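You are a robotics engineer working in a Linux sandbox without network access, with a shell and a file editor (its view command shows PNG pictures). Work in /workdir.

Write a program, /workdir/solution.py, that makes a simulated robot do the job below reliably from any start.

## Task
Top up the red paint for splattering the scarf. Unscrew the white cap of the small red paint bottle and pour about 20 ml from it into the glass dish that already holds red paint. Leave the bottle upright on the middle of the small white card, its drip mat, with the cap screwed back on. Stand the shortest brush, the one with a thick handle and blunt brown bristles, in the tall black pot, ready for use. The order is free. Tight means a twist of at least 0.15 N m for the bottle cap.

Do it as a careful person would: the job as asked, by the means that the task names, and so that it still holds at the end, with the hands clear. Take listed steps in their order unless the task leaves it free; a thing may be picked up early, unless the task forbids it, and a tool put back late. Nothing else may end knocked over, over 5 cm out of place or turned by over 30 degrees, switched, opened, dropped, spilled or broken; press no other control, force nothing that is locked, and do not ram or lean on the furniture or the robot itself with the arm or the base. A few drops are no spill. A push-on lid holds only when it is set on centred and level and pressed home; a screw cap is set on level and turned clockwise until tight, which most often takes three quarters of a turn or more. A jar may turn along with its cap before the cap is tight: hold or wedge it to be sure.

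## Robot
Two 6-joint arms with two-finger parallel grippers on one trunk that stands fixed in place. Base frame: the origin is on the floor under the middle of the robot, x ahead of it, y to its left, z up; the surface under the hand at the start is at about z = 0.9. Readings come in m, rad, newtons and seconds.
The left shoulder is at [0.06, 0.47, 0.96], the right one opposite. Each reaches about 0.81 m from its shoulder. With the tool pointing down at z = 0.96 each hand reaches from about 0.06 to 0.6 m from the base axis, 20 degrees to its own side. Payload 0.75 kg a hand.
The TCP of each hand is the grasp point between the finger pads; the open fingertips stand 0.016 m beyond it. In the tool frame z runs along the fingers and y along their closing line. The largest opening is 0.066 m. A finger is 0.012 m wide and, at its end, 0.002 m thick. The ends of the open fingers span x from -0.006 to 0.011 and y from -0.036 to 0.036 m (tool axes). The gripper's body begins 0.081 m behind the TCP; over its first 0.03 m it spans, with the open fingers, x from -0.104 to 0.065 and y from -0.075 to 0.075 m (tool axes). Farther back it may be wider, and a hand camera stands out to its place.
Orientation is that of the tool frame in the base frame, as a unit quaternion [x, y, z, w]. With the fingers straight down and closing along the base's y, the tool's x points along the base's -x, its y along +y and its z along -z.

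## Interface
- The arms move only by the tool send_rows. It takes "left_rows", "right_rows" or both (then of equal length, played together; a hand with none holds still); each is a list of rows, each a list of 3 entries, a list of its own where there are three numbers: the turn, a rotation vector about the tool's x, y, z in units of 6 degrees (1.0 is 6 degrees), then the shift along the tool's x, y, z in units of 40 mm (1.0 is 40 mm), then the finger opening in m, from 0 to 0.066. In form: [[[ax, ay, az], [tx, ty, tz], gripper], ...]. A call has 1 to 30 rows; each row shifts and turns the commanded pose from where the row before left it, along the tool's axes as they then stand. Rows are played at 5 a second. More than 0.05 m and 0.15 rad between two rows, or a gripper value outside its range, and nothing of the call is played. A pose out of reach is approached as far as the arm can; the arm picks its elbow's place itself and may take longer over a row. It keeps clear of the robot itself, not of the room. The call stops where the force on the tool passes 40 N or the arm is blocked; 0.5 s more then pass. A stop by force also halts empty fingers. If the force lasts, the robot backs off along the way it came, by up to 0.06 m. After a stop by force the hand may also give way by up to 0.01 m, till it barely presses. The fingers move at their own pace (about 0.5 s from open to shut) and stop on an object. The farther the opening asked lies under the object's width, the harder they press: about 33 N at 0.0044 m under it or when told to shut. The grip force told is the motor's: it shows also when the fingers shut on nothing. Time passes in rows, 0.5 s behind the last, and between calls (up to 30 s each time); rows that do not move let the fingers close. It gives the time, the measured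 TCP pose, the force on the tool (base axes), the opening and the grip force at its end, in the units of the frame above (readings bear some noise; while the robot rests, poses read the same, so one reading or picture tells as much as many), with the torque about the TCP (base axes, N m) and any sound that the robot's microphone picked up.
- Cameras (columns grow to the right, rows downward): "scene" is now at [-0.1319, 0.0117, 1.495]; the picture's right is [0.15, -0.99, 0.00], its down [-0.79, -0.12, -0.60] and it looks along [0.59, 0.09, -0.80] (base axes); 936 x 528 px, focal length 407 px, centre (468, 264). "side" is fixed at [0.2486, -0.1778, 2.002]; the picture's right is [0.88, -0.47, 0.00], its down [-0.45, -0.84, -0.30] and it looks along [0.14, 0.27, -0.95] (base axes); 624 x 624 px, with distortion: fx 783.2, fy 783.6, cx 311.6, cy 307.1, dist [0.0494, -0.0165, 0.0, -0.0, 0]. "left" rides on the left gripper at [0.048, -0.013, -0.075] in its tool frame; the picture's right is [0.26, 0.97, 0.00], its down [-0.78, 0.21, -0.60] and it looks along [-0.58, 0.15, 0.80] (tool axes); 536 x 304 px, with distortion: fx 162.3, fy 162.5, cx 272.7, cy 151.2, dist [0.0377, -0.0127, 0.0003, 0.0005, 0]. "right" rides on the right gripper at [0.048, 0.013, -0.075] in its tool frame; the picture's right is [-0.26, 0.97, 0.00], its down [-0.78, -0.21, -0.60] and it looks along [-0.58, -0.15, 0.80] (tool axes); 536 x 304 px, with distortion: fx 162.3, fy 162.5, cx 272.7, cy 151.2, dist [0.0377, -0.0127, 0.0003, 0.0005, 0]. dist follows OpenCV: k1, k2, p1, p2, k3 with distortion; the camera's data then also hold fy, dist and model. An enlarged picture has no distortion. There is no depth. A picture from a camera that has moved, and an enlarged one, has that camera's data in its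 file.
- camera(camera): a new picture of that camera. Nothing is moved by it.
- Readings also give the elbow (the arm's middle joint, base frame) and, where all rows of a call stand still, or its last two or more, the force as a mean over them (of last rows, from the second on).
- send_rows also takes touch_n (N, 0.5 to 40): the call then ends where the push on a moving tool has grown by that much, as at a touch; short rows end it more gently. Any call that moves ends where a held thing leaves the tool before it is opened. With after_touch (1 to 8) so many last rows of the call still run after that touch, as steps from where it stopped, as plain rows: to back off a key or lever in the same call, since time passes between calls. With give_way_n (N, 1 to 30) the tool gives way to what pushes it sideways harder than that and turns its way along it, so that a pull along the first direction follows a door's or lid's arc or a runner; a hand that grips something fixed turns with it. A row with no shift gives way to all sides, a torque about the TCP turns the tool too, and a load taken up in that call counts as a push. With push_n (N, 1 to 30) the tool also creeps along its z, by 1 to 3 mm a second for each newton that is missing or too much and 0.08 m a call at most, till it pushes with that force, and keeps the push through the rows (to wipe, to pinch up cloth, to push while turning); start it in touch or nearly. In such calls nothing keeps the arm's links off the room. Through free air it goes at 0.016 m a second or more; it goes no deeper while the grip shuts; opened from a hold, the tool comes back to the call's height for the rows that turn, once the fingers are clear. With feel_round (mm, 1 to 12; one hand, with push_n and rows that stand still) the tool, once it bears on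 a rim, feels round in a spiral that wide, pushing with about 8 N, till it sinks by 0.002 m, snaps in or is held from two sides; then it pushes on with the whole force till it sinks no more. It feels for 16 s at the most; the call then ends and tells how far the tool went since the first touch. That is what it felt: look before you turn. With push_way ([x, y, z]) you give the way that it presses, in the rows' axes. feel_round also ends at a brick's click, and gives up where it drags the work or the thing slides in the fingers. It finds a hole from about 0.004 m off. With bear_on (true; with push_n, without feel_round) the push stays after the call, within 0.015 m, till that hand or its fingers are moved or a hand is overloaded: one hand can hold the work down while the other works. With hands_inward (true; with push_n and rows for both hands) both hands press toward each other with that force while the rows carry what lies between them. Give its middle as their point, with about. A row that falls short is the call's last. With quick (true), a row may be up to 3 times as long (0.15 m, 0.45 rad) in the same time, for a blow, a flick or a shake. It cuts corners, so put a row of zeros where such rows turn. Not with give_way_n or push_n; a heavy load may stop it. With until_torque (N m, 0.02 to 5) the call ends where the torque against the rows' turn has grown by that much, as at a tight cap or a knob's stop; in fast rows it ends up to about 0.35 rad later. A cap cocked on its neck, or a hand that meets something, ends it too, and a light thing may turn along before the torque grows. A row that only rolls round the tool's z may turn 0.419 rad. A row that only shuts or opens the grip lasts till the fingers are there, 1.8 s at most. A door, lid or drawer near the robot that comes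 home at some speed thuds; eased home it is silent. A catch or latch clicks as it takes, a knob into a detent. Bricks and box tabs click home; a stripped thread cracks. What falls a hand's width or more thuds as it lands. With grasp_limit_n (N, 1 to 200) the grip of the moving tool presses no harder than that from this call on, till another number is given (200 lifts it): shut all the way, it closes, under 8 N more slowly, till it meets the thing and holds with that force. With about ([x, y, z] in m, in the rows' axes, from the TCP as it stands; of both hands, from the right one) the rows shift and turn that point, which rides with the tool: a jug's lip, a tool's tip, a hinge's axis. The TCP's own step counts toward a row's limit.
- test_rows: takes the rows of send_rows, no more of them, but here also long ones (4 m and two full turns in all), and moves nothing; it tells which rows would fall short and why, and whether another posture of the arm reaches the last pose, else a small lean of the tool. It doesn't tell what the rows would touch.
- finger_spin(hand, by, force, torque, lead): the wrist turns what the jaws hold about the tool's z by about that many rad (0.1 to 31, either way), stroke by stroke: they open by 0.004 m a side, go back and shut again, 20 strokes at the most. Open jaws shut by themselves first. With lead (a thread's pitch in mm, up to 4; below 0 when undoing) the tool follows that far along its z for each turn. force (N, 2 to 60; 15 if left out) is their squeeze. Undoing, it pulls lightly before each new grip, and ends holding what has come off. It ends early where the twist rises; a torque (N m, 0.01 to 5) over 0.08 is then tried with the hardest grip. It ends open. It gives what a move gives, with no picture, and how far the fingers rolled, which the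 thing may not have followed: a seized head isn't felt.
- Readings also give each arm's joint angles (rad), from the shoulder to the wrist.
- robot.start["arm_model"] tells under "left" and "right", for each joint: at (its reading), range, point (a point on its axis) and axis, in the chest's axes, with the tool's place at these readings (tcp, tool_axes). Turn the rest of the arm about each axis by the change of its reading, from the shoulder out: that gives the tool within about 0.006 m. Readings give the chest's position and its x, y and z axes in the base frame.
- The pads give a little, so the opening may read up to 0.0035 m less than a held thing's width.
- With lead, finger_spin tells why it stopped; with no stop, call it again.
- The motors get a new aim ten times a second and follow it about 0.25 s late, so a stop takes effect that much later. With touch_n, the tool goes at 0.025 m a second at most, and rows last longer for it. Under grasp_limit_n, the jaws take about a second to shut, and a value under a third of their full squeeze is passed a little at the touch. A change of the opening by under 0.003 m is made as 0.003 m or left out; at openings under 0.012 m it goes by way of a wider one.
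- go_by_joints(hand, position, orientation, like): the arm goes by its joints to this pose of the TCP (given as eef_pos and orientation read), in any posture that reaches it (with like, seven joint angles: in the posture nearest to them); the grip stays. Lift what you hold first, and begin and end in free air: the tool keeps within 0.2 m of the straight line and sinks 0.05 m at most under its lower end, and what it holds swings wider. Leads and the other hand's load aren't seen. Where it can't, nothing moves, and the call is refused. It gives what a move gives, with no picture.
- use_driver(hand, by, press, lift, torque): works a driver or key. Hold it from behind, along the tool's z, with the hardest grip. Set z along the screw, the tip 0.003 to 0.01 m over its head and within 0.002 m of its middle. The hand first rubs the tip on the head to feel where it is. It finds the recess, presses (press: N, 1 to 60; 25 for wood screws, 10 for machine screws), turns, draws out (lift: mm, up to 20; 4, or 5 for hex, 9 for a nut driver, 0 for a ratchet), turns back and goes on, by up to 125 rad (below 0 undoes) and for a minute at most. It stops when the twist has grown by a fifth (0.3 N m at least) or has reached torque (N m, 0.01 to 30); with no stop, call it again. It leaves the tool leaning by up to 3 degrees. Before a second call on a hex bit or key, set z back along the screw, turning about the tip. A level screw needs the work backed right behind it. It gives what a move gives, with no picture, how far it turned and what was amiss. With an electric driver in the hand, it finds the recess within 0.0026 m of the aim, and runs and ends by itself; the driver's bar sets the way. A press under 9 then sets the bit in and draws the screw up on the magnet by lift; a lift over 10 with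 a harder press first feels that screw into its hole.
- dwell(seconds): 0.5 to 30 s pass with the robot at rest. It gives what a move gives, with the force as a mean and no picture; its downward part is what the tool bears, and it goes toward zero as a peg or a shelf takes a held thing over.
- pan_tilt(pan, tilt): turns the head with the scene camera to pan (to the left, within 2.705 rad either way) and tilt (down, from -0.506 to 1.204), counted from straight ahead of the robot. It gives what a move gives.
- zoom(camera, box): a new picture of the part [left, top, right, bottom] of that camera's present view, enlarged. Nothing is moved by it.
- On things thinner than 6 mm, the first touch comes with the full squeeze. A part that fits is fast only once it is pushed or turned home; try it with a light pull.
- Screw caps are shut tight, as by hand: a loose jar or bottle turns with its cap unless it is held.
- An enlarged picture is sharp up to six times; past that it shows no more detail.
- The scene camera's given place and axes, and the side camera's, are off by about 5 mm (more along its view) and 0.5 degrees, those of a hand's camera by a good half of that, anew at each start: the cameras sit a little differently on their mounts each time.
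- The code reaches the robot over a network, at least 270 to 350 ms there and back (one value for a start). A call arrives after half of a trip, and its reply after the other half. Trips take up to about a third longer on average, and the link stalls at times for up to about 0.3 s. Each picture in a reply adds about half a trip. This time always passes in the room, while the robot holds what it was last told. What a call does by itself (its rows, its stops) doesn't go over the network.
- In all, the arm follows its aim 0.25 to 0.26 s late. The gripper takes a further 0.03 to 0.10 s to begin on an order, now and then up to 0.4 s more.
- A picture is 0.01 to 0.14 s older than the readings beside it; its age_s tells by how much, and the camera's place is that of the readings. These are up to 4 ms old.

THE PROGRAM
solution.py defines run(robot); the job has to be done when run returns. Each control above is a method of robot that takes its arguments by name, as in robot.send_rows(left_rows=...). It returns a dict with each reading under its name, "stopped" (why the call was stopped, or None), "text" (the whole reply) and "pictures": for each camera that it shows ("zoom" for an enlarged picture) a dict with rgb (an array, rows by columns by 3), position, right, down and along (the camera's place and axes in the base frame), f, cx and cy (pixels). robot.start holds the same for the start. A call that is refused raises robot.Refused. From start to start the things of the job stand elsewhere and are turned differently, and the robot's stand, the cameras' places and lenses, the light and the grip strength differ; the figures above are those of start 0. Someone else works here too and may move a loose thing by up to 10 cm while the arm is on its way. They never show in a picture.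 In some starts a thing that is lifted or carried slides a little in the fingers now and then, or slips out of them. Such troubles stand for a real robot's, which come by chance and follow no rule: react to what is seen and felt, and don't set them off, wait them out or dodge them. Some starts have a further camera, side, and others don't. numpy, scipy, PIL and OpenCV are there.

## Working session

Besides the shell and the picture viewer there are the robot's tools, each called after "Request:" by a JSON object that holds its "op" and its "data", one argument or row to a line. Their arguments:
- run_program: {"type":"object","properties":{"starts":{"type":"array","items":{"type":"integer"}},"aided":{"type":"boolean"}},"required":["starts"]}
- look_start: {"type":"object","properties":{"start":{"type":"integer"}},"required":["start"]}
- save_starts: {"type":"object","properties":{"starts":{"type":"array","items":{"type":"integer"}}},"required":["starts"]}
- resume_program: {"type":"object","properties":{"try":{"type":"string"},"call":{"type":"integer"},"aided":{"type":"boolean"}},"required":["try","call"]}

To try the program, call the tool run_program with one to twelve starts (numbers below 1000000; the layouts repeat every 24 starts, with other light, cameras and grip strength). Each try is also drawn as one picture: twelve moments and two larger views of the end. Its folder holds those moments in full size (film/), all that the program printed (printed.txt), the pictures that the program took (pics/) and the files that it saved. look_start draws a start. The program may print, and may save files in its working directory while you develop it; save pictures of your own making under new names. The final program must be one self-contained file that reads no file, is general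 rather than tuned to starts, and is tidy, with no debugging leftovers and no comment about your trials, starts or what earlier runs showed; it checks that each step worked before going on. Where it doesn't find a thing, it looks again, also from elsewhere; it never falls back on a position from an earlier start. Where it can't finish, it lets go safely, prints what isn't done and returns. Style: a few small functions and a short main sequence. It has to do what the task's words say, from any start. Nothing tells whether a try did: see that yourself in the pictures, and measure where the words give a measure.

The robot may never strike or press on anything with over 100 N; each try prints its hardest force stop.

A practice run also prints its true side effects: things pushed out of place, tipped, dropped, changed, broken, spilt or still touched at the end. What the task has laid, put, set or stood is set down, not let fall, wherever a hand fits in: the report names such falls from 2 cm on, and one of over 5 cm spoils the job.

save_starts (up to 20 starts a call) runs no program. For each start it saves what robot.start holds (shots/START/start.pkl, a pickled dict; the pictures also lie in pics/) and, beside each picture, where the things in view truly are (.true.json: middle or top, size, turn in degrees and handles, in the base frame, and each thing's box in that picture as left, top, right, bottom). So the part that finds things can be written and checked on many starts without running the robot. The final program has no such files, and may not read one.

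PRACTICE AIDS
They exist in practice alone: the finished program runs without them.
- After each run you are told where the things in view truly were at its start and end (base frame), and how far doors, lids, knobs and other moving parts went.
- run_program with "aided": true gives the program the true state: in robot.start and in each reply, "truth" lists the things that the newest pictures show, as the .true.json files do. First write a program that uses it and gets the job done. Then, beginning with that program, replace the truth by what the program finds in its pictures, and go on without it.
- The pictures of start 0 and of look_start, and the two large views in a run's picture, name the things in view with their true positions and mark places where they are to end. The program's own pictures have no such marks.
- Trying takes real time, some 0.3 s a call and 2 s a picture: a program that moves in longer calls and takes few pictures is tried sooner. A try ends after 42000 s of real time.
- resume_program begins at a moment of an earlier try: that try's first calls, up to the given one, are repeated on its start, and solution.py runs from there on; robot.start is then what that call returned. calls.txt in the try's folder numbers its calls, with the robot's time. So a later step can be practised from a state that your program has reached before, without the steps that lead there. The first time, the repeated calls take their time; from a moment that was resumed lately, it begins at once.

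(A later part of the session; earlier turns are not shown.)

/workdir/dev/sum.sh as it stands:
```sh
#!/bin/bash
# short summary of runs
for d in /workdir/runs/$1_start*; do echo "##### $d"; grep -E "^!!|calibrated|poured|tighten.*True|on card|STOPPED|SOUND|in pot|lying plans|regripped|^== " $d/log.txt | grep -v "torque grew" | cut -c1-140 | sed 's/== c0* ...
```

```bash
cd /workdir; cat src/f_moves.py src/g_brush.py 
```

```text
# ---------------------------------------------------------------- choosing poses, picking and placing

AMPLE, LIFT = 0.03, 0.035
NO_WAY = (0, None, None)
# How wide the fingers open for a grip, and the least and the most that they read when shut on it.
JAWS = {"brush": (0.032, 0.007, 0.016), "bottle": (0.054, 0.023, 0.034), "cap": (0.054, 0.025, 0.0305), "body": (OPEN, 0.024, 0.034)}


def ease(q):
    """How far a posture is from stretch, a straight wrist and the joints' ends, on the scale of a clearance."""
    ends = min((q - JOINT_LOW).min(), (JOINT_HIGH - q).min())
    return AMPLE * min((q[2] - 0.55) / 0.5, (abs(q[4]) - 0.12) / 0.35, (ends - 0.03) / 0.3)


def merit(values):
    """A worst-case score, with the mean as a tie-breaker."""
    values = np.minimum(values, AMPLE)
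    return values.min() + 0.2 * values.mean() * (values.min() > 0)


def best_way(cell, arm, ways, without=(), start=None, **shape):
    """Of several ways (lists of poses) the roomiest one: its score, itself and the joint angles at its start."""
    clearance, best = cell.room(arm, without, **shape), NO_WAY
    for way in ways:
        for q in [start] if start is not None else [q for q in arm.postures(way[0]) if abs(q[3]) < 1.9]:
            path = arm.follow([T for a, b in zip(way, way[1:]) for T in between(a, b, 0.03, 0.2)], q)
            if path is None:
                continue
            eases = [ease(p) for p in [q] + path]
            if merit(eases + [AMPLE] * len(eases)) > best[0]:
                score = merit(eases + [clearance(p) for p in [q] + path]) * (1 - 0.03 * abs(q[3]) - 0.01 * abs(q[5]))
                best = max(best, (score, way, q), key=first_item)
    return best


def require(plan, what):
    if plan[0] <= 0:
        raise Trouble(f"there is no room to {what}")
    return plan[1:]


def look_at(cell, arm, name):
    """Make sure with a hand's camera that a thing is about where it is thought to be, and note its exact place.

    A camera that looks along the table tells the place only sideways, and the head's has to confirm it.
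    """
    shape, known, level = cell.looks(name), cell.places[name], arm.pose[2, 2] > -0.3
    fits = [fit_on_table(cell.snapshot(arm), shape, known, 30, (1e-6 if level else 0.008, 0.008))]
    if level:
        fits.append(fit_on_table(close_up(cell, name, known), shape, known))
    log("look", name, [((inv(known) @ place)[:2, 3] / MM, held) for place, held in fits])  #D
    if fits[-1][1] < 0.45 or max(apart(place, known) for place, _ in fits) > 0.012:
        raise Trouble(f"the {name} is not where it was")
    cell.places[name] = fits[0][0]


def close_on(cell, arm, name, grip, jaws):
    """Steer by the hand's camera to the grip, a pose in the thing's frame, and shut the fingers; if need be less deep."""
    look_at(cell, arm, name)
    for back in (0, 3 * MM):
        arm.line(behind(cell.places[name] @ grip, back), 0.005, MM)
        in_hand = inv(arm.pose) @ cell.places[name]
        arm.shut()
        log("grasp", name, arm.hand, arm.opening, cell.robot.last[arm.hand + "_grip_force"])  #D
        if JAWS[jaws][1] < arm.opening < JAWS[jaws][2]:
            arm.in_hand = shift(y=-(in_hand @ grip)[1, 3]) @ in_hand
            return
        arm.open()
    raise Trouble(f"the {arm.hand} hand missed the {name}")


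def grasp(cell, arm, name, way, q, jaws):
    """Go to the start of the way and grasp the thing at its second pose."""
    grip = inv(cell.places[name]) @ way[1]
    arm.open(JAWS[jaws][0])
    cell.travel(arm, q)
    look_at(cell, arm, name)
    arm.line(behind(cell.places[name] @ grip, 0.035), tolerance=2 * MM)
    close_on(cell, arm, name, grip, jaws)


def follow_slide(cell, arm):
    """See anew where the held thing sits in the hand. It can only have slid along the finger pads."""
    views = [cell.snapshot(arm), cell.zoom(arm.pose[:3, 3], 0.09)]
    arm.check_hold()
    dump(arm, views)  #D
    spread, best = [0.008, 0.0005, 0.008, 0.005, 0.15, 0.005], (0, None)
    for swing, outwards in ((0, 0), (0.25, 0), (-0.25, 0), (0, 0.01), (0, -0.01), (0.5, 0), (-0.5, 0)):
        guess = shift(z=outwards) @ turn(1, swing) @ arm.in_hand
        (pose,), (held,) = fit_poses(views, [(OUTLINES[arm.holds], arm.pose @ guess, spread, inv(guess))], 30)
        best = max(best, (held - 0.1 * abs(swing), inv(arm.pose) @ pose), key=first_item)
        if best[0] > 0.7:
            break
    log("held", arm.holds, best[1] is not None and twist(best[1] @ inv(arm.in_hand)) / MM, best[0], truth_in_hand(arm))  #D
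    if best[0] < 0.4:
        raise Trouble(f"the {arm.holds} in the {arm.hand} hand cannot be made out")
    arm.in_hand = best[1]


def pick_up(cell, arm, name, way, q):
    grasp(cell, arm, name, way, q, name)
    arm.holds = cell.looks(name)
    arm.line(above(arm.pose, LIFT), tolerance=0.01)
    follow_slide(cell, arm)


def let_go(arm):
    arm.open()
    arm.line(behind(arm.pose, 0.07), 0.007, 0.01)


def kind(shape):
    return shape.split()[-1]


def over_table(T, opening):
    """The tool's pose set a little lower, as far as the fingers stay off the table."""
    return above(T, max(-2 * MM, TABLE - lowest(carry(T, hand_balls(opening)))))


def plan_put(cell, arm, shape, grip, place):
    """The best way to set down a thing held by this grip. One that stands is turned as suits the arm."""
    opening = JAWS[kind(shape)][0]
    ends = [over_table(place @ turn(2, yaw) @ grip, opening) for yaw in ([0] if shape in LYING else np.arange(0, 360, 15) * DEG)]
    ways = [[above(T, LIFT), T, behind(T, 0.07)] for T in ends]
    return best_way(cell, arm, ways, [kind(shape), "table"], opening=opening, loaded=False)


def put_down(cell, arm, place, look=True):
    """Carry the held thing to a place on the table and set it down."""
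    shape = arm.holds
    way, q = require(plan_put(cell, arm, shape, inv(arm.in_hand), place), f"put the {shape} down")
    place = upright(way[1] @ arm.in_hand, place)
    cell.travel(arm, q, [kind(shape)])
    if look:
        follow_slide(cell, arm)
    goal = over_table(arm.tool_for(place), arm.opening)
    arm.line(above(goal, 0.022), tolerance=3 * MM)
    arm.sink(goal)
    cell.shapes[kind(shape)], cell.places[kind(shape)] = shape, place
    let_go(arm)


# ---------------------------------------------------------------- things that lie

def lying_grips(shape, alongs, slants):
    """The tool in a lying thing's frame, slanted towards its -x, the fingertips just clear of the table."""
    grips, fingers = [], hand_balls(JAWS[kind(shape)][0])[:2 * len(FINGER)]
    for along, slant, lean, roll in product(alongs, np.array(slants) * DEG, [0] if shape == "brush" else [0, -0.35, 0.35], (0, np.pi)):
        T = shift(along, 0, LYING[shape]) @ turn(0, lean) @ tool_pose([0, 0, 0], np.pi, slant, roll) @ shift(-0.004)
        grips.append(T @ shift(z=(MM - lowest(carry(T, fingers))) / T[2, 2]))
    return [T for T in grips if lowest(carry(T, GRIPPER_BODY)) > 8 * MM]


def plan_take(cell, arm, name, grip, place):
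    T = place @ grip
    return best_way(cell, arm, [[behind(T, 0.07), T, above(T, LIFT)]], [name, "table"], opening=JAWS[name][0])


def best_take(cell, name, uses, place):
    """Of the uses, each (score, arm, grip), the best one for a thing that lies at the place."""
    best = NO_WAY
    for score, arm, grip in sorted(uses, key=first_item, reverse=True):
        if score > best[0]:
            best = max(best, (min(score, plan_take(cell, arm, name, grip, place)[0]), arm, grip), key=first_item)
    return best


def plan_relay(cell, name, uses):
    """The best (score, arm, grip, place) by which to lay a thing handier on the table first."""
    shape, best = cell.looks(name), NO_WAY
    takes = [(plan_take(cell, arm, name, grip, cell.places[name])[0], arm, grip)
             for arm in cell.arms for grip in lying_grips(shape, (0.037, -0.01, -0.035), (70, 90, 110, 125, 140))]
    others = np.vstack([cell.obstacles([name])[1:], [*cell.places["card"][:2, 3], 0.065, TABLE + 0.02]])
    for y, yaw in product(np.arange(-0.3, 0.16, 0.05), np.arange(0, 360, 30) * DEG):
        place = cell.near_edge(0.04 + LYING[shape] + 0.045 * abs(np.cos(yaw)), y) @ turn(2, yaw)
        free = 2 * gaps(carry(place, SHAPES[shape]), others).min()
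        onward = min(free, best_take(cell, name, [use for use in uses if use[0] > best[0]], place)[0]) if free > best[0] else 0
        if onward > best[0]:
            score, arm, grip = best_take(cell, name, takes, place)
            best = max(best, (min(score, onward) - 0.01 * apart(place, cell.places[name]), arm, grip, place), key=first_item)
    return best


def take_lying(cell, name, grips, plan_use):
    """Pick a lying thing up by the grip that best suits its use, and give the arm. One that lies awkwardly is first laid handier."""
    def pick(arm, grip):
        pick_up(cell, arm, name, *require(plan_take(cell, arm, name, grip, cell.places[name]), f"take the {name}"))
        return arm
    uses = [(plan_use(arm, grip)[0], arm, grip) for arm in cell.arms for grip in grips]
    direct = best_take(cell, name, uses, cell.places[name])
    relay = plan_relay(cell, name, uses) if direct[0] < 0.02 else NO_WAY
    log("lying plans", name, direct[0], relay[0])  #D
    if relay[0] > max(1.2 * direct[0], 0):
        put_down(cell, pick(*relay[1:3]), relay[3])
        survey_all(cell)
        direct = best_take(cell, name, uses, cell.places[name])
    return pick(*require(direct, f"take the {name}"))
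# ---------------------------------------------------------------- the brush

FERRULE, HANDLE_END, BRUSH_OPENING = 0.045, -0.0735, JAWS["brush"][0]
POT_FLOOR, POT_WALL = 0.007, np.c_[circle(38, 0, 48)[:, :2], np.tile([0.0025, 0.125], (48, 1))]


def stands_in_pot(grip):
    """For each lean the lowest pose in the pot's frame at which the hand can let go, and how far the brush then sinks."""
    found = []
    for lean in np.arange(-10, 25, 8) * DEG:
        fits = []
        for offset in np.arange(-24, 25, 4) * MM:
            for drop in np.arange(2, 30, 2) * MM:
                height = POT_FLOOR + drop + (FERRULE - HANDLE_END) * np.cos(lean)
                pose = shift(offset, 0, height) @ turn(1, lean - np.pi / 2) @ shift(-FERRULE, 0, -0.007)
                if gaps(carry(pose, SHAPES["brush"]), POT_WALL).min() < 6 * MM:
                    break
                room = gaps(carry(pose @ grip, hand_balls(BRUSH_OPENING)), POT_WALL).min()
                if room > 4 * MM:
                    fits.append((drop - 0.1 * room - HANDLE_END * (np.cos(lean) - np.cos(27 * DEG)), pose))
                    break
        found += sorted(fits, key=first_item)[:1]
    return found


def plan_stand(cell, arm, grip):
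    """The best way to lower the brush into the pot when it is held by this grip."""
    pot, plans = cell.places["pot"][:3, 3], [NO_WAY]
    for sink, pose in stands_in_pot(grip):
        ends = [shift(*pot) @ turn(2, bearing(arm.hand, pot) + off) @ pose @ grip for off in np.arange(-60, 61, 15) * DEG]
        ways = [[above(T, 0.14), T] for T in ends]
        score, way, q = best_way(cell, arm, ways, ["pot", "brush"], opening=BRUSH_OPENING, loaded=False)
        plans.append((score * np.interp(sink, [0.012, 0.022, 0.04], [1, 0.5, 0.1]), way, q))
    return max(plans, key=first_item)


def lower_into_pot(cell, arm):
    """Carry the brush over the pot, see that both are as planned, and stand it inside on its handle."""
    for _ in range(3):
        way, q = require(plan_stand(cell, arm, inv(arm.in_hand)), "stand the brush in the pot")
        cell.travel(arm, q, ["brush"])
        in_pot = inv(cell.places["pot"]) @ way[1] @ arm.in_hand
        follow_slide(cell, arm)
        survey(cell, "pot")
        goal = arm.tool_for(cell.places["pot"] @ in_pot)
        if np.linalg.norm((goal - way[1])[:3, 3]) < 0.008 and angle_between(goal[:3, 2], way[1][:3, 2]) < 5 * DEG:
            arm.line(above(goal, 0.14), tolerance=3 * MM)
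            arm.line(above(goal, 0.03), tolerance=2 * MM)
            arm.line(goal, 0.004, 1.5 * MM)
            arm.open()
            arm.line(above(behind(arm.pose, 0.04), 0.04), 0.006, 0.01)
            return
    raise Trouble("the brush could not be brought over the pot")


def brush_in_pot(cell):
    """Whether something bright stands in the pot's dark mouth."""
    cell.park()
    survey(cell, "pot")
    view = close_up(cell, "pot", cell.places["pot"])
    mouth = apply(cell.places["pot"], np.vstack([circle(radius, 125, 90) for radius in range(2, 33)]))
    light = sample(view.lab, view.project(mouth))[:, 0]
    log("in pot", np.percentile(light, [10, 50, 90, 96, 98, 99]))  #D
    return np.percentile(light, 99.3) > np.median(light) + 30


def stand_brush(cell):
    """Stand the brush in the pot, bristles up."""
    if not brush_in_pot(cell):
        survey_all(cell)
        grips = lying_grips("brush", [FERRULE], (55, 66, 78, 90))
        lower_into_pot(cell, take_lying(cell, "brush", grips, lambda arm, grip: plan_stand(cell, arm, grip)))
        if not brush_in_pot(cell):
            raise Trouble("the brush is not in the pot")
    del cell.places["brush"]
```

```bash
cd /workdir; cat src/h_bottle.py src/i_cap.py 
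```

```text
# ---------------------------------------------------------------- carrying and holding the bottle

CAP_GRIP, SHOULDER_GRIP, BODY_GRIP, POUR_LIFT = 0.095, 0.056, 0.04, 0.066


def plan_reach(cell, arm, place, pitch, roll):
    """The best way to reach a bottle standing at the place, by its cap if that is on, and to lift it."""
    point = place[:3, 3] + UP * (CAP_GRIP - 2 * MM if cell.looks("bottle") == "bottle" else SHOULDER_GRIP)
    grips = [tool_pose(point, bearing(arm.hand, point) + off, pitch, roll) for off in np.arange(-60, 61, 15) * DEG]
    ways = [[behind(T, 0.07), T, above(T, LIFT)] for T in grips]
    return best_way(cell, arm, ways, ["bottle"], opening=JAWS["bottle"][0])


def take_standing(cell, target):
    """Pick the standing bottle up so that it can be stood at the target, and give the arm."""
    plans = []
    for arm, pitch, roll in product([arm for arm in cell.arms if not arm.holds], np.array([80, 65, 50, 35]) * DEG, (0, np.pi)):
        take, put = (plan_reach(cell, arm, place, pitch, roll) for place in (cell.places["bottle"], target))
        plans.append((min(take[0], put[0]) * (1 + 0.1 * pitch), arm, *take[1:]))
    arm, way, q = require(max(plans, key=first_item), "carry the bottle")
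    pick_up(cell, arm, "bottle", way, q)
    return arm


def take_fallen(cell, target):
    """Pick the fallen bottle up by its cap so that it can be stood at the target, and give the arm."""
    grips = lying_grips("fallen bottle", [0.044], (35, 45, 55))
    arm = take_lying(cell, "bottle", grips, lambda arm, grip: plan_put(cell, arm, "bottle", inv(FALLEN_AXIS) @ grip, target))
    arm.holds, arm.in_hand = "bottle", arm.in_hand @ FALLEN_AXIS
    return arm


def carry_bottle(cell, target):
    """Stand the bottle at the target, and see that it stands."""
    take = take_fallen if cell.looks("bottle") in LYING else take_standing
    put_down(cell, take(cell, target), target)
    survey_all(cell)
    if cell.looks("bottle") in LYING:
        raise Trouble("the bottle has fallen over")


def plan_hold(cell, place):
    """The best way for the left hand to the body of a bottle at the place, if the right one can turn its cap there."""
    grips = [tool_pose(place[:3, 3] + UP * BODY_GRIP, heading, 0.03) for heading in np.arange(-20, 11, 10) * DEG]
    score, way, q = best_way(cell, cell.left, [[behind(T, 0.06), T] for T in grips], ["bottle"], opening=OPEN)
    top = tool_pose(place[:3, 3] + UP * CAP_GRIP, 0, np.pi / 2)
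    spin = best_way(cell, cell.right, [[above(top, 0.08), top]], ["bottle"], opening=OPEN)[0]
    swept = gaps(np.array([[*top[:3, 3] + UP * 0.1, 0.125]]), cell.obstacles(["bottle"])[1:]).min()
    inset = (inv(cell.places["table edge"]) @ place)[0, 3]
    return min(score, spin, swept, 2 * (inset - 0.02)) + 0.3 * min(score, spin), way, q


def work_spot(cell):
    """A free spot near the table's edge, where both hands can get at the bottle."""
    spots = [cell.near_edge(0.04, y) for y in np.arange(-0.2, 0.06, 0.02)]
    others = cell.obstacles(["bottle"])[1:]
    return max(spots, key=lambda spot: min(plan_hold(cell, spot)[0], gaps(carry(spot, BOTTLE_BALLS), others).min()))


def hold_bottle(cell):
    """Bring the bottle to the work spot and take its body in the left hand."""
    arm = cell.left
    survey_all(cell)
    spot = work_spot(cell)
    if cell.looks("bottle") in LYING or plan_hold(cell, cell.places["bottle"])[0] < 0.6 * plan_hold(cell, spot)[0]:
        carry_bottle(cell, spot)
    cell.spot = cell.places["bottle"]
    grasp(cell, arm, "bottle", *require(plan_hold(cell, cell.spot), "hold the bottle"), "body")
    arm.holds, arm.stand, cell.grip = "bottle", arm.pose, arm.in_hand


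def follow_base(cell):
    """See by where its red begins how far the held bottle has slid along its axis. Tells whether it is still well held."""
    arm, heights = cell.left, np.arange(-40, 24, 0.5)
    view = cell.snapshot(arm)
    arm.check_hold()
    red = redness(view, apply(arm.thing, grid(0, 0, heights))[:, None] + circle(5, 0, 6)).mean(1)
    steps = [red[i:i + 10].mean() - red[i - 16:i].mean() for i in range(16, len(red) - 10)]
    if max(steps) > 0.3:
        arm.in_hand = arm.in_hand @ shift(z=heights[16 + np.argmax(steps)] * MM)
    down, _, outwards = (arm.in_hand - cell.grip)[:3, 3]
    log("base", down / MM, outwards / MM, max(steps), arm.opening, truth_in_hand(arm))  #D
    return abs(down) < 0.011 and outwards > -0.005


def stand_held_bottle(cell):
    """Stand the bottle that the left hand holds where it was taken, without letting go."""
    arm = cell.left
    if arm.thing[2, 3] > TABLE + 0.01:
        arm.line(above(arm.stand, POUR_LIFT), 0.015, 0.01)
        follow_base(cell)
        goal = shift(*(arm.stand @ (cell.grip - arm.in_hand))[:3, 3]) @ arm.stand
        arm.line(above(goal, 0.018), tolerance=3 * MM)
        arm.sink(above(goal, -0.006))
    arm.check_hold()


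def regrip_bottle(cell):
    """Stand the bottle down, see where it stands, and take it afresh as at first."""
    arm = cell.left
    stand_held_bottle(cell)
    stand, guess = arm.stand, shift(*(arm.thing - arm.stand @ cell.grip)[:2, 3]) @ cell.spot
    arm.open()
    place, held = fit_on_table(cell.zoom(guess[:3, 3] + UP * 0.07, 0.06), cell.looks("bottle"), guess)
    log("regrip", (place - guess)[:2, 3] / MM, (place - cell.spot)[:2, 3] / MM, held, truth("paint bottle"))  #D
    if held < 0.45 or apart(place, guess) > 0.015:
        raise Trouble("the bottle does not stand where it was put")
    arm.line(shift(*(place - cell.spot)[:2, 3]) @ stand, 0.004, 1.5 * MM)
    arm.shut()
    log("regripped", arm.opening)  #D
    arm.check_hold()
    arm.holds, arm.stand, arm.in_hand, cell.places["bottle"] = "bottle", stand, cell.grip, place


def place_bottle(cell):
    """Stand the bottle on the middle of the card and see that it is there."""
    def placed_well():
        log("on card", apart(cell.places["bottle"], cell.places["card"]) / MM)  #D
        return cell.looks("bottle") not in LYING and apart(cell.places["bottle"], cell.places["card"]) < 0.006
    survey_all(cell)
    if not placed_well():
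        carry_bottle(cell, cell.places["card"])
    if not placed_well():
        raise Trouble("the bottle is not on the middle of the card")
# ---------------------------------------------------------------- the cap

SEAT, CAP_MIDDLE = shift(z=0.0769), shift(z=0.008)
THREAD_PITCH, STROKE_END, LONG_STROKE_END, TIGHT = 0.0033, 2.65, 2.9, 0.22


def straight_down(arm, point, roll):
    """The joint angles at which the tool points down at the point, with the last joint at this angle, or None."""
    found = [q for spin in (0, np.pi) for q in arm.postures(tool_pose(point, spin, np.pi / 2)) if abs(q[3]) < 1.5]
    return np.r_[found[0][:5], roll] if found else None


def over_bottle(cell, height, roll):
    q = straight_down(cell.right, cell.places["bottle"][:3, 3] + UP * (CAP_GRIP + height), roll)
    if q is None:
        raise Trouble("the right hand cannot get over the bottle")
    return q


def regrip_cap(cell, angle):
    """Let go of the cap, roll back to the angle and take hold again, centring on it by sight."""
    arm = cell.right
    arm.open(0.044)
    arm.roll(angle, rate=0.25)
    cell.places["bottle"] = shift(*arm.pose[:2, 3], TABLE)
    close_on(cell, arm, "bottle", shift(z=CAP_GRIP) @ shift(*-arm.pose[:3, 3]) @ arm.pose, "cap")
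    arm.in_hand = arm.in_hand @ SEAT


def unscrew(arm):
    while arm.q[5] > 0.15 - LONG_STROKE_END:
        before = arm.q[5]
        if arm.roll(-LONG_STROKE_END, THREAD_PITCH) or arm.q[5] > before - 0.05:
            raise Trouble("the cap does not turn")


def cap_gap(cell):
    """See by all three cameras where the bottle and the cap are in the hands. Gives the cap's height over its seat."""
    left, right = cell.arms
    views = [cell.snapshot(left), cell.snapshot(right), cell.zoom(left.pose[:3, 3] + UP * 0.06, 0.05)][::-1]
    left.check_hold()
    right.check_hold()
    spread, pivots = [0.004, 0.004, 0.004, 0.03, 0.03, 1e-6], (SEAT @ CAP_MIDDLE, CAP_MIDDLE)
    poses, held = fit_poses(views, [(OUTLINES["open bottle"], left.thing, spread, pivots[0]),
                                    (OUTLINES["cap"], right.thing, spread, pivots[1])], 16)
    log("pair", held, (poses[1] @ pivots[1] - poses[0] @ pivots[0])[:3, 3] / MM, poses[0][:3, 2], poses[1][:3, 2], poses[0][2, 3])  #D
    if min(held) < 0.38:
        raise Trouble("the cap and the bottle's neck cannot be made out")
    left.in_hand = inv(left.pose) @ upright(poses[0], poses[0] @ pivots[0]) @ inv(pivots[0])
    right.in_hand = inv(right.pose) @ poses[1]
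    return (right.thing - left.thing @ SEAT)[2, 3]


def lift_cap(cell):
    """Try the cap with a short pull and, if the bottle stays behind, lift it off. Tells whether it came."""
    left, right = cell.arms
    start, level = right.pose, left.pose[2, 3]
    right.line(above(start, 0.01), 0.003, 0.004)
    log("pull", (left.pose[2, 3] - level) / MM, (right.pose - start)[2, 3] / MM)  #D
    if (right.pose - start)[2, 3] - (left.pose[2, 3] - level) < 0.005:
        right.line(start, 0.003, 2 * MM)
        return False
    right.line(above(start, 0.032), 0.005, 2 * MM)
    right.holds, cell.shapes["bottle"] = "cap", "open bottle"
    if cap_gap(cell) < 0.02:
        raise Trouble("the cap is not clear of the neck")
    return True


def take_cap_off(cell):
    """Grasp the cap of the held bottle and turn it till it comes off."""
    arm = cell.right
    cell.places["bottle"] = shift(*cell.left.thing[:2, 3], TABLE)
    q = over_bottle(cell, 0.07, LONG_STROKE_END)
    grasp(cell, arm, "bottle", [arm.pose_at(q), above(arm.pose_at(q), -0.07)], q, "cap")
    arm.in_hand = arm.in_hand @ SEAT
    for _ in range(3):
        unscrew(arm)
        if lift_cap(cell):
            return
        regrip_cap(cell, LONG_STROKE_END)
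    raise Trouble("the cap does not come off")


def raise_cap(cell):
    """Lift the held cap straight up till it is well above the bottle's neck."""
    cell.right.line(above(cell.right.pose, TABLE + 0.127 - cell.right.thing[2, 3]), 0.006, 0.01)


def plan_cap_spot(cell):
    """The way down to a free part of the table, out of the bottle's way, and the joint angles at its top."""
    arm, plans = cell.right, [NO_WAY]
    for x, y in product((0.06, 0.1), (0.2, 0.25, 0.3, 0.35, 0.4)):
        q = straight_down(arm, cell.near_edge(x, cell.spot[1, 3] - y)[:3, 3] + UP * 0.13, -STROKE_END)
        if q is not None:
            score, way, _ = best_way(cell, arm, [[arm.pose_at(q), above(arm.pose_at(q), -0.1)]], ["table"], q)
            plans.append((score * (1 + 0.2 * y), way, q))
    return require(max(plans, key=first_item), "take the cap aside")


def hold_cap_aside(cell):
    """If the held cap is near the bottle, take it away and hold it low over the table."""
    if cell.right.holds == "cap" and apart(cell.right.pose, cell.spot) < 0.12:
        way, q = plan_cap_spot(cell)
        raise_cap(cell)
        cell.travel(cell.right, q, ["bottle"])
        cell.right.line(way[1])


def put_cap_down(cell):
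    hold_cap_aside(cell)
    put_down(cell, cell.right, shift(*plan_cap_spot(cell)[0][1][:2, 3], TABLE))


def pick_cap_up(cell):
    """Find the cap on the table and take it from straight above."""
    cell.park(cell.right)
    survey(cell, "cap")
    grips = [tool_pose(cell.places["cap"][:3, 3] + UP * 0.018, spin, np.pi / 2) for spin in np.arange(0, 360, 30) * DEG]
    ways = [[behind(T, 0.07), T] for T in grips]
    way, q = require(best_way(cell, cell.right, ways, ["cap", "table"], opening=JAWS["cap"][0]), "take the cap")
    pick_up(cell, cell.right, "cap", way, q)
    del cell.places["cap"]


def hold_cap_square(cell):
    """Have the cap in the right hand, square and deep enough between the fingers, if need be by way of the table."""
    arm = cell.right
    if arm.holds:
        follow_slide(cell, arm)
        if angle_between(arm.in_hand[:3, 2], -UP) > 5 * DEG or abs(arm.in_hand[0, 3]) > 0.006 or arm.in_hand[2, 3] > 0.024:
            put_cap_down(cell)
    if not arm.holds:
        pick_cap_up(cell)


def open_bottle(cell):
    """Leave the bottle open in the left hand."""
    if not cell.left.holds:
        hold_bottle(cell)
    elif not cell.right.holds and cell.left.thing[2, 3] < TABLE + 0.01:
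        neck = apply(shift(*cell.left.thing[:3, 3]), grid(-9, [-3, 0, 3], [82, 86]))
        cell.shapes["bottle"] = "open bottle" if redness(cell.overview(), neck).mean() > 0.5 else "bottle"
        regrip_bottle(cell)
    if cell.looks("bottle") == "bottle":
        take_cap_off(cell)


def lower_cap(cell):
    """Lower the cap level onto the neck, centring it by sight and, where it catches, by feel. Tells whether it got to the thread."""
    left, right = cell.arms
    cell.travel(right, over_bottle(cell, 0.05, -STROKE_END), ["bottle"])
    for gap in (0.042, 0.034):
        right.line(right.tool_for(above(upright(right.thing, left.thing @ SEAT), gap)), 0.005, 1.5 * MM)
        cap_gap(cell)
    for gap, press in np.array([(25, 12), (11, 8), (2, 13)]) * MM:
        right.sink(shift(*(above(left.thing @ SEAT, gap) - right.thing)[:3, 3]) @ right.pose, 0.0013, press)
        if cap_gap(cell) > gap + 0.005:
            right.send(np.zeros((10, 6)), push_n=6, feel_round=3)
            if cap_gap(cell) > 0.007:
                return False
    return True


def set_cap_on(cell):
    for _ in range(6):
        hold_cap_square(cell)
        raise_cap(cell)
        if lower_cap(cell):
            cell.right.holds, cell.shapes["bottle"] = None, "bottle"
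            return
        raise_cap(cell)
    raise Trouble("the cap does not go onto the neck")


def tighten(cell):
    """Turn the cap clockwise till it resists, and a little further. Gives the angle that it took."""
    arm, turned = cell.right, 0
    for _ in range(8):
        if arm.q[5] > STROKE_END - 0.2:
            regrip_cap(cell, 0.2 - STROKE_END)
        before = arm.q[5]
        stopped = arm.roll(STROKE_END, THREAD_PITCH, until_torque=TIGHT)
        turned += arm.q[5] - before
        if stopped:
            arm.roll(arm.q[5] + 0.2, rate=0.03)
        log("tighten", turned, arm.torque, bool(stopped))  #D
        if stopped and arm.torque > TIGHT:
            return turned
    raise Trouble("the cap does not get tight")


def close_bottle(cell):
    """Screw the cap back on. One that binds early is cocked, and one that stays high is not home."""
    open_bottle(cell)
    hold_cap_aside(cell)
    regrip_bottle(cell)
    set_cap_on(cell)
    if tighten(cell) < 3.8 or cap_gap(cell) > 0.007:
        raise Trouble("the cap went on crooked")
    let_go(cell.right)
```

```bash
cd /workdir; cat dev/exp_cap.py; cat dev/hooks.py; cat dev/ed.py; ls runs/040_start30/*.pkl; dev/sum.sh 040
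```

```text
def run(robot):
    cell=resumed(Cell(Tap(robot))); left,right=cell.arms
    open_bottle(cell); hold_cap_aside(cell); regrip_bottle(cell)
    hold_cap_square(cell); raise_cap(cell)
    cell.travel(right, over_bottle(cell, 0.05, -STROKE_END), ["bottle"])
    for i,(dx,dy) in enumerate([(0,0),(0,-1.5),(1.5,0),(0,1.5),(-1.5,0),(2,-2),(-2,-2)]):
        for gap in (0.042, 0.034)[i>0:]:
            right.line(right.tool_for(above(upright(right.thing, left.thing @ SEAT), gap)), 0.005, 1.5 * MM)
            cap_gap(cell)
        right.sink(shift(dx*MM,dy*MM)@shift(*(above(left.thing @ SEAT, 0.024) - right.thing)[:3, 3]) @ right.pose, 0.0013, 0.012)
        cap_gap(cell); p=right.pose; l=left.pose; t=cell.robot.last['time_s']
        right.send(np.zeros((10,6)),push_n=6,feel_round=4)
        log('FEEL',cell.robot.last['time_s']-t,(right.pose-p)[:3,3]/MM,(left.pose-l)[:3,3]/MM,cell.robot.last['text'][:700])
        print('try',i,dx,dy,cap_gap(cell)/MM)
        raise_cap(cell)
import pickle, time as _time
np.set_printoptions(precision=2, suppress=True, linewidth=170, legacy='1.25')
NM={'card':'blank gift card','pot':'brush pot','dish':'red paint dish','bottle':'paint bottle','brush':'stencil brush'}
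TAP=[None]; SKETCH=[True]
def _f(a):
    if isinstance(a,float) or isinstance(a,np.floating): return f'{a:.4g}'
    if isinstance(a,np.ndarray): return np.array2string(a,precision=3 if abs(a).max()<1.01 else 1)
    if isinstance(a,(list,tuple)): return '['+' '.join(_f(b) for b in a)+']'
    return str(a)
import builtins as _b
def _w(*a):
    if not TAP[0]: return _b.print(*a)
    with open('log.txt','a') as f: _b.print(*a,file=f)
def log(*a): _w(f'[{TAP[0].n if TAP[0] else 0}]',*map(_f,a))
def print(*a,**k):
    if TAP[0]: _w('!!',*a)
    _b.print(*a,**k)
def truth(name):
    t=TAP[0].truth.get(name); return t and (t['centre'],t['yaw'],t['tilt'])
def sketch(sightings,x):
    if not (TAP[0] and SKETCH[0]): return
    views=[]
    for v,_,_ in sightings:
        if not any(v is w for w in views): views.append(v)
    ims=[]
    for v in views:
        px=np.vstack([expected_edges(v,o,p(x))[1] for w,o,p in sightings if w is v])
        im=v.rgb[...,::-1].copy()
        for a in px: cv2.circle(im,tuple(np.round(a*8).astype(int)),9,(0,255,0),-1,cv2.LINE_AA,3)
        c=(px.min(0)+px.max(0))/2 if len(px) else v.size/2; h=int(min(max(150,np.ptp(px,axis=0).max()*.65 if len(px) else 999),v.size[1]/2))
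        c=np.clip(c,h,v.size-h).astype(int)
        ims.append(cv2.resize(im[c[1]-h:c[1]+h,c[0]-h:c[0]+h],(330,330),interpolation=cv2.INTER_AREA))
    TAP[0].k+=1; cv2.imwrite(f'fit_{TAP[0].n:04d}_{TAP[0].k:03d}.jpg',np.hstack(ims))
class Tap:
    """counts calls, keeps the newest truth"""
    def __init__(s,robot,n=0): s._r=robot; s.n=n; s.k=0; s.start=robot.start; s.Refused=robot.Refused; s.truth={}; s.last=None; s._t(robot.start); TAP[0]=s
    def _t(s,r):
        seen=set()
        for t in r.get('truth',[]):
            if t['name'] not in seen: s.truth[t['name']]=t; seen.add(t['name'])
    def __getattr__(s,k):
        if k.startswith('_'): raise AttributeError(k)
        f=getattr(s._r,k)
        def g(**kw):
            s.n+=1; r=f(**kw); s._t(r)
            if 'time_s' in r and 'left_opening' in r: s.last=r
            if r.get('stopped'): _w(f'[{s.n}] {k} STOPPED:',str(r['stopped'])[:200])
            for key in r:
                if 'sound' in key or 'heard' in key: _w(f'[{s.n}] SOUND',key,r[key])
            return r
        return g
RESUME=[None]; FIRST=[None]; INJECT={}
def skip(step):
    if FIRST[0] and step.__name__!=FIRST[0]: return True
    FIRST[0]=None; return False
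def resumed(cell):
    if not RESUME[0]: return cell
    FIRST[0]=RESUME[0].split('/')[-1][6:-4]
    cell=load(cell.robot._r,RESUME[0])
    if 'brush' not in cell.loose: cell.loose.append('brush')
    return cell
def truth_in_hand(arm):
    t=TAP[0].truth.get({**NM,'cap':'bottle cap'}.get(kind(arm.holds or 'x')))
    return t and ('true',apply(inv(arm.pose),np.array(t['centre']))/MM,t['tilt'])
def save(cell,step):
    r=cell.robot; name=f'c{r.n:04d}_{step.__name__}'
    d={k:v for k,v in vars(cell).items() if k not in('robot','left','right','arms')}
    arms=[{k:v for k,v in vars(a).items() if k not in('robot','twin')} for a in cell.arms]
    d['camera']=cell.camera and vars(cell.camera); d['earlier']=cell.earlier and vars(cell.earlier)
    pickle.dump((d,arms,r.n,r.truth),open(name+'.pkl','wb'))
    _w('==',name,'call',r.n,'t',r.last and r.last['time_s'])
def load(robot,path):
    d,arms,n,truth=pickle.load(open(path,'rb'))
    r=None
    if robot is not None: r=Tap(robot,n); r.truth={**truth,**r.truth}
    cell=Cell.__new__(Cell); vars(cell).update(d); cell.robot=r; old='shapes' not in d
    for k in('camera','earlier'):
        v=None
        if d.get(k): v=View.__new__(View); vars(v).update(d[k])
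        setattr(cell,k,v)
    cell.left,cell.right=cell.arms=Arm.__new__(Arm),Arm.__new__(Arm)
    for a,v,t in zip(cell.arms,arms,cell.arms[::-1]): vars(a).update(v); a.robot=r; a.twin=t
    if old:
        cell.shapes={'bottle':'open bottle'} if d.get('uncapped') else {}; cell.spot=cell.places.get('bottle'); cell.grip=cell.left.in_hand
        for a in cell.arms:
            a.width=a.opening; a.stand=None
            if a.holds=='body': a.holds='bottle'; a.stand=d['hold']
    return cell

TRAIL=[]
def trail_text():
    t=' '.join(f'({a:.1f} {b:.1f} {c:.1f})' for a,b,c in TRAIL[-7:]); n=len(TRAIL); TRAIL.clear(); return f'n={n} '+t
def dump(arm,views):
    pickle.dump((arm.holds,arm.pose,arm.in_hand,[{k:v for k,v in vars(w).items() if k!='lab'} for w in views],truth_in_hand(arm)),open(f'h{TAP[0].n:04d}_{arm.holds}.dump','wb'))
def edit(p,*pairs):
    p='/workdir/src/'+p; s=open(p).read()
    for a,b in zip(pairs[::2],pairs[1::2]):
        assert s.count(a)==1,(p,s.count(a),a)
        s=s.replace(a,b)
    open(p,'w').write(s)
def func(p,name,new,indent=''):
    """replace the function (or method) with this name"""
    import re
    p='/workdir/src/'+p; s=open(p).read()
    m=re.search(r'^'+indent+'def '+name+r'\(.*?(?=^'+(indent+r'(?:def |@)|^\S' if indent else r'(?:def |class |#|[A-Z][A-Z_, ]* = )')+r'|\Z)',s,re.M|re.S)
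    tail='\n\n' if indent else '\n\n\n'
    s=s[:m.start()]+(new.strip('\n')+tail if new.strip() else '')+s[m.end():]
    open(p,'w').write(s.rstrip('\n')+'\n')
runs/040_start30/c0000_prepare.pkl
runs/040_start30/c0082_stand_brush.pkl
runs/040_start30/c0210_open_bottle.pkl
runs/040_start30/c0331_pour.pkl
runs/040_start30/c0352_pour.pkl
runs/040_start30/c0367_pour.pkl
runs/040_start30/c0382_pour.pkl
runs/040_start30/c0397_pour.pkl
runs/040_start30/c0412_close_bottle.pkl
runs/040_start30/c0507_free_hands.pkl
runs/040_start30/c0515_place_bottle.pkl
##### /workdir/runs/040_start30
<prepare@>;[82] calibrated 0.8447 [0.04661 0.07787 0.1543 0.1821];<stand_brush@82>;[85] in pot [ 4.1  7.8 16.8 20.1 21.8 22.8];[99] lying plans brush 0.01305 0.02585;[210] in pot [  9.2  20.7  44.7  76.3 109.8 127.2];<open_bottle@210>;<pour@331>;[344] p 0;!! pour: the dish is not under the bottle;<pour@352>;[359] p 0.07241;!! pour: the dish is not under the bottle;<pour@367>;[374] p 0.0002485;!! pour: the dish is not under the bottle;<pour@382>;[389] p 0.06261;!! pour: the dish is not under the bottle;<pour@397>;[404] p 0.01831;!! pour: the dish is not under the bottle;<close_bottle@412>;[437] regripped 0.0285;[499] tighten 4.794 0.54 True;<free_hands@507>;<place_bottle@515>;[528] on card 158.3;[586] on card 3.525;!! Not done: pouring the paint;
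##### /workdir/runs/040_start31
<prepare@>;[87] calibrated 0.885 [0.08883 0.09195 0.02406 0.2475];<stand_brush@87>;[90] in pot [ 3.5  5.9 12.2 13.7 14.3 14.7];[99] lying plans brush 0.016 0.02617;[199] in pot [ 7.7 12.1 21.9 37.3 57.4 87.9];<open_bottle@199>;<pour@311>;[324] p 0;[333] p 0.01422;[342] p -0.01985;[351] p 9.259;[360] p 16.7;[369] p 20.03;<close_bottle@369>;[396] regripped 0.0279;[455] tighten 4.729 0.4101 True;<free_hands@463>;<place_bottle@472>;[481] on card 151.5;[539] on card 4.821;!! The job is done.;
##### /workdir/runs/040_start32
<prepare@>;[87] calibrated 0.8303 [0.04623 0.4452 0.05371 0.5103];<stand_brush@87>;[90] in pot [ 4.3  8.3 15.6 17.2 18.  18.7];[99] lying plans brush 0.02629 0;[145] in pot [ 10.9  25.   53.2  72.2 111.2 132.7];<open_bottle@145>;<pour@261>;[274] p 0;!! pour: the dish is not under the bottle;<pour@282>;[289] p 0.06904;!! pour: the dish is not under the bottle;<pour@297>;[304] p 0.008013;!! pour: the dish is not under the bottle;<pour@312>;[319] p -0.03011;!! pour: the dish is not under the bottle;<pour@327>;[334] p 0.07963;!! pour: the dish is not under the bottle;<close_bottle@342>;[370] regripped 0.0286;[431] tighten 4.746 0.4472 True;<free_hands@439>;<place_bottle@447>;[455] on card 160.8;[516] on card 2.73;!! Not done: pouring the paint;
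##### /workdir/runs/040_start33
<prepare@>;[99] calibrated 0.8831 [0.02985 0.1355 0.1546 0.09373];<stand_brush@99>;[103] in pot [ 3.9  7.4 17.9 19.5 20.3 20.9];[113] lying plans brush 0.02645 0;[169] in pot [10.4 17.  45.1 75.  87.5 91.1];<open_bottle@169>;<pour@299>;[312] p 0;[321] p 0.02812;[330] p 0.02346;[339] p 4.918;[348] p 15.86;[357] p 19.25;<close_bottle@357>;[386] regripped 0.0291;[459] tighten 7.428 0.4021 True;<free_hands@467>;<place_bottle@475>;[488] on card 134.7;[543] on card 18.16;!! place_bottle: the bottle is not on the middle of the card;<place_bottle@545>;[556] on card 18.16;[614] on card 3.057;!! The job is done.;
##### /workdir/runs/040_start34
<prepare@>;[88] calibrated 0.8865 [0.0456 0.01554 0.3373 0.06105];<stand_brush@88>;[92] in pot [ 5.   9.2 17.1 18.4 19.1 19.6];[103] lying plans brush 0.02118 0;[150] in pot [10.6 22.8 39.3 60.5 76.7 83.6];<open_bottle@150>;<pour@273>;[287] p 0;[318] regripped 0.029;[325] p -0.1365;[334] p -0.1167;!! pour: the dish is not under the bottle;<pour@342>;[349] p -0.1516;!! pour: the dish is not under the bottle;<pour@357>;[364] p 0.01696;!! pour: the dish is not under the bottle;<pour@372>;[379] p 0.02566;!! pour: the dish is not under the bottle;<pour@387>;[394] p 0.007575;!! pour: the dish is not under the bottle;<close_bottle@402>;[427] regripped 0.029;[515] tighten 8.88 0.4905 True;<free_hands@523>;<place_bottle@531>;[539] on card 155.6;[594] on card 4.026;!! Not done: pouring the paint;
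##### /workdir/runs/040_start35
<prepare@>;[76] calibrated 0.8399 [0.05964 0.0006465 0.4004 0.1004];<stand_brush@76>;[79] in pot [ 7.2 17.1 25.3 26.6 27.2 27.5];[87] lying plans brush 0.006161 0.01281;[188] in pot [ 10.4  25.4  53.3  81.  116.1 130. ];<open_bottle@188>;<pour@298>;[311] p 0;!! pour: the dish is not under the bottle;<pour@319>;[326] p -0.1252;!! pour: the dish is not under the bottle;<pour@334>;[341] p 0.1238;[350] p 8.489;[359] p 17.01;[368] p 20.31;<close_bottle@368>;[391] regripped 0.029;[481] tighten 6.523 0.5333 True;<free_hands@489>;<place_bottle@497>;[503] on card 210.9;[558] on card 1.747;!! The job is done.;
##### /workdir/runs/040_start36
<prepare@>;[89] calibrated 0.8833 [0.1272 0.05433 0.1329 0.1346];<stand_brush@89>;[92] in pot [ 4.4  7.7 18.  19.9 20.9 21.5];[103] lying plans brush 0.01601 0.02609;[207] in pot [ 13.2  20.3  54.4  65.3  87.4 110.9];<open_bottle@207>;<pour@327>;[341] p 0;[350] p -0.01716;[359] p -0.04604;[368] p 4.273;[377] p 13.82;[386] p 18.7;<close_bottle@386>;[412] regripped 0.0291;[480] tighten 4.749 0.5328 True;<free_hands@488>;<place_bottle@497>;[507] on card 154.1;[568] on card 1.138;!! The job is done.;
##### /workdir/runs/040_start37
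<prepare@>;[82] calibrated 0.8809 [0.1373 0.1414 0.5017 0.2571];<stand_brush@82>;[85] in pot [ 5.4 10.1 19.2 21.4 22.6 23.1];[92] lying plans brush 0.01299 0.02601;[195] in pot [ 11.4  19.5  30.   49.2 104.6 135.3];<open_bottle@195>;<pour@315>;[328] p 0;!! pour: the dish is not under the bottle;<pour@336>;[343] p 0.01564;!! pour: the dish is not under the bottle;<pour@351>;[358] p 0.01687;!! pour: the dish is not under the bottle;<pour@366>;[373] p -0.1151;!! pour: the dish is not under the bottle;<pour@381>;[388] p 0.0138;!! pour: the dish is not under the bottle;<close_bottle@396>;[423] regripped 0.0286;[495] tighten 4.742 0.6485 True;<free_hands@503>;<place_bottle@511>;[517] on card 211.1;[567] on card 1.378;!! Not done: pouring the paint;
##### /workdir/runs/040_start38
<prepare@>;[86] calibrated 0.8878 [0.04051 0.07453 0.1302 0.1194];<stand_brush@86>;[89] in pot [ 4.3  7.8 12.3 13.3 13.9 14.2];[100] lying plans brush 0.0212 0;[144] in pot [ 9.4 13.5 24.1 39.6 54.1 96.9];<open_bottle@144>;<pour@277>;[290] p 0;!! pour: the dish is not under the bottle;<pour@298>;[305] p 0.007044;!! pour: the dish is not under the bottle;<pour@313>;[320] p -0.0005956;!! pour: the dish is not under the bottle;<pour@328>;[335] p -0.001482;!! pour: the dish is not under the bottle;<pour@343>;[350] p 0.04017;!! pour: the dish is not under the bottle;<close_bottle@358>;[389] regripped 0.0291;[459] tighten 5.014 0.4472 True;<free_hands@467>;<place_bottle@475>;[488] on card 151.4;[544] on card 0.1867;!! Not done: pouring the paint;
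##### /workdir/runs/040_start39
<prepare@>;[83] calibrated 0.8663 [0.07504 0.1267 0.4109 0.1491];<stand_brush@83>;[86] in pot [ 4.3  7.1 14.8 16.2 16.9 17.5];[95] lying plans brush 0.02047 0;[135] in pot [ 10.   20.2  37.6  77.1  99.2 120.1];<open_bottle@135>;<pour@253>;[266] p 0;!! pour: the dish is not under the bottle;<pour@274>;[281] p 0.3238;!! pour: the dish is not under the bottle;<pour@289>;[296] p 0.3285;!! pour: the dish is not under the bottle;<pour@304>;[311] p 0.2808;!! pour: the dish is not under the bottle;<pour@319>;[326] p 0.3007;!! pour: the dish is not under the bottle;<close_bottle@334>;[360] regripped 0.0282;[423] tighten 4.751 0.6007 True;<free_hands@431>;<place_bottle@440>;[447] on card 156.2;[510] on card 1.211;!! Not done: pouring the paint;
##### /workdir/runs/040_start40
<prepare@>;[76] calibrated 0.8796 [0.1057 0.008324 0.1169 0.1814];<stand_brush@76>;[79] in pot [ 5.3 10.6 22.3 24.8 25.8 26.4];[88] lying plans brush 0 0.02609;[191] in pot [ 12.5  26.3  52.3  93.7 135.3 150.2];<open_bottle@191>;<pour@312>;[327] p 0;[336] p -0.1293;[345] p -0.2234;[354] p 7.858;[363] p 16.76;[372] p 19.77;<close_bottle@372>;[399] regripped 0.0286;[466] tighten 4.745 0.6669 True;<free_hands@474>;<place_bottle@483>;[489] on card 304.3;[554] on card 1.499;!! The job is done.;
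##### /workdir/runs/040_start41
<prepare@>;[93] calibrated 0.8479 [0.038 0.06053 2.062 0.167];<stand_brush@93>;[96] in pot [ 4.   7.8 14.1 15.6 16.2 16.8];[104] lying plans brush 0.01603 0.02613;[210] in pot [  9.3  15.5  24.5  40.1  99.8 118.3];<open_bottle@210>;<pour@328>;[341] p 0;!! pour: the dish is not under the bottle;<pour@349>;[356] p 0.04031;[388] regripped 0.0293;[396] p -0.07031;!! pour: the dish is not under the bottle;<pour@404>;[411] p -0.1154;!! pour: the dish is not under the bottle;<pour@419>;[426] p 0.0005461;[435] p 11.71;!! pour: the dish is not under the bottle;<pour@443>;[450] p 11.54;[459] p 19.68;<close_bottle@459>;[485] regripped 0.0285;[561] tighten 4.756 0.5684 True;<free_hands@569>;<place_bottle@577>;[586] on card 162.6;[644] on card 2.035;!! The job is done.;
```

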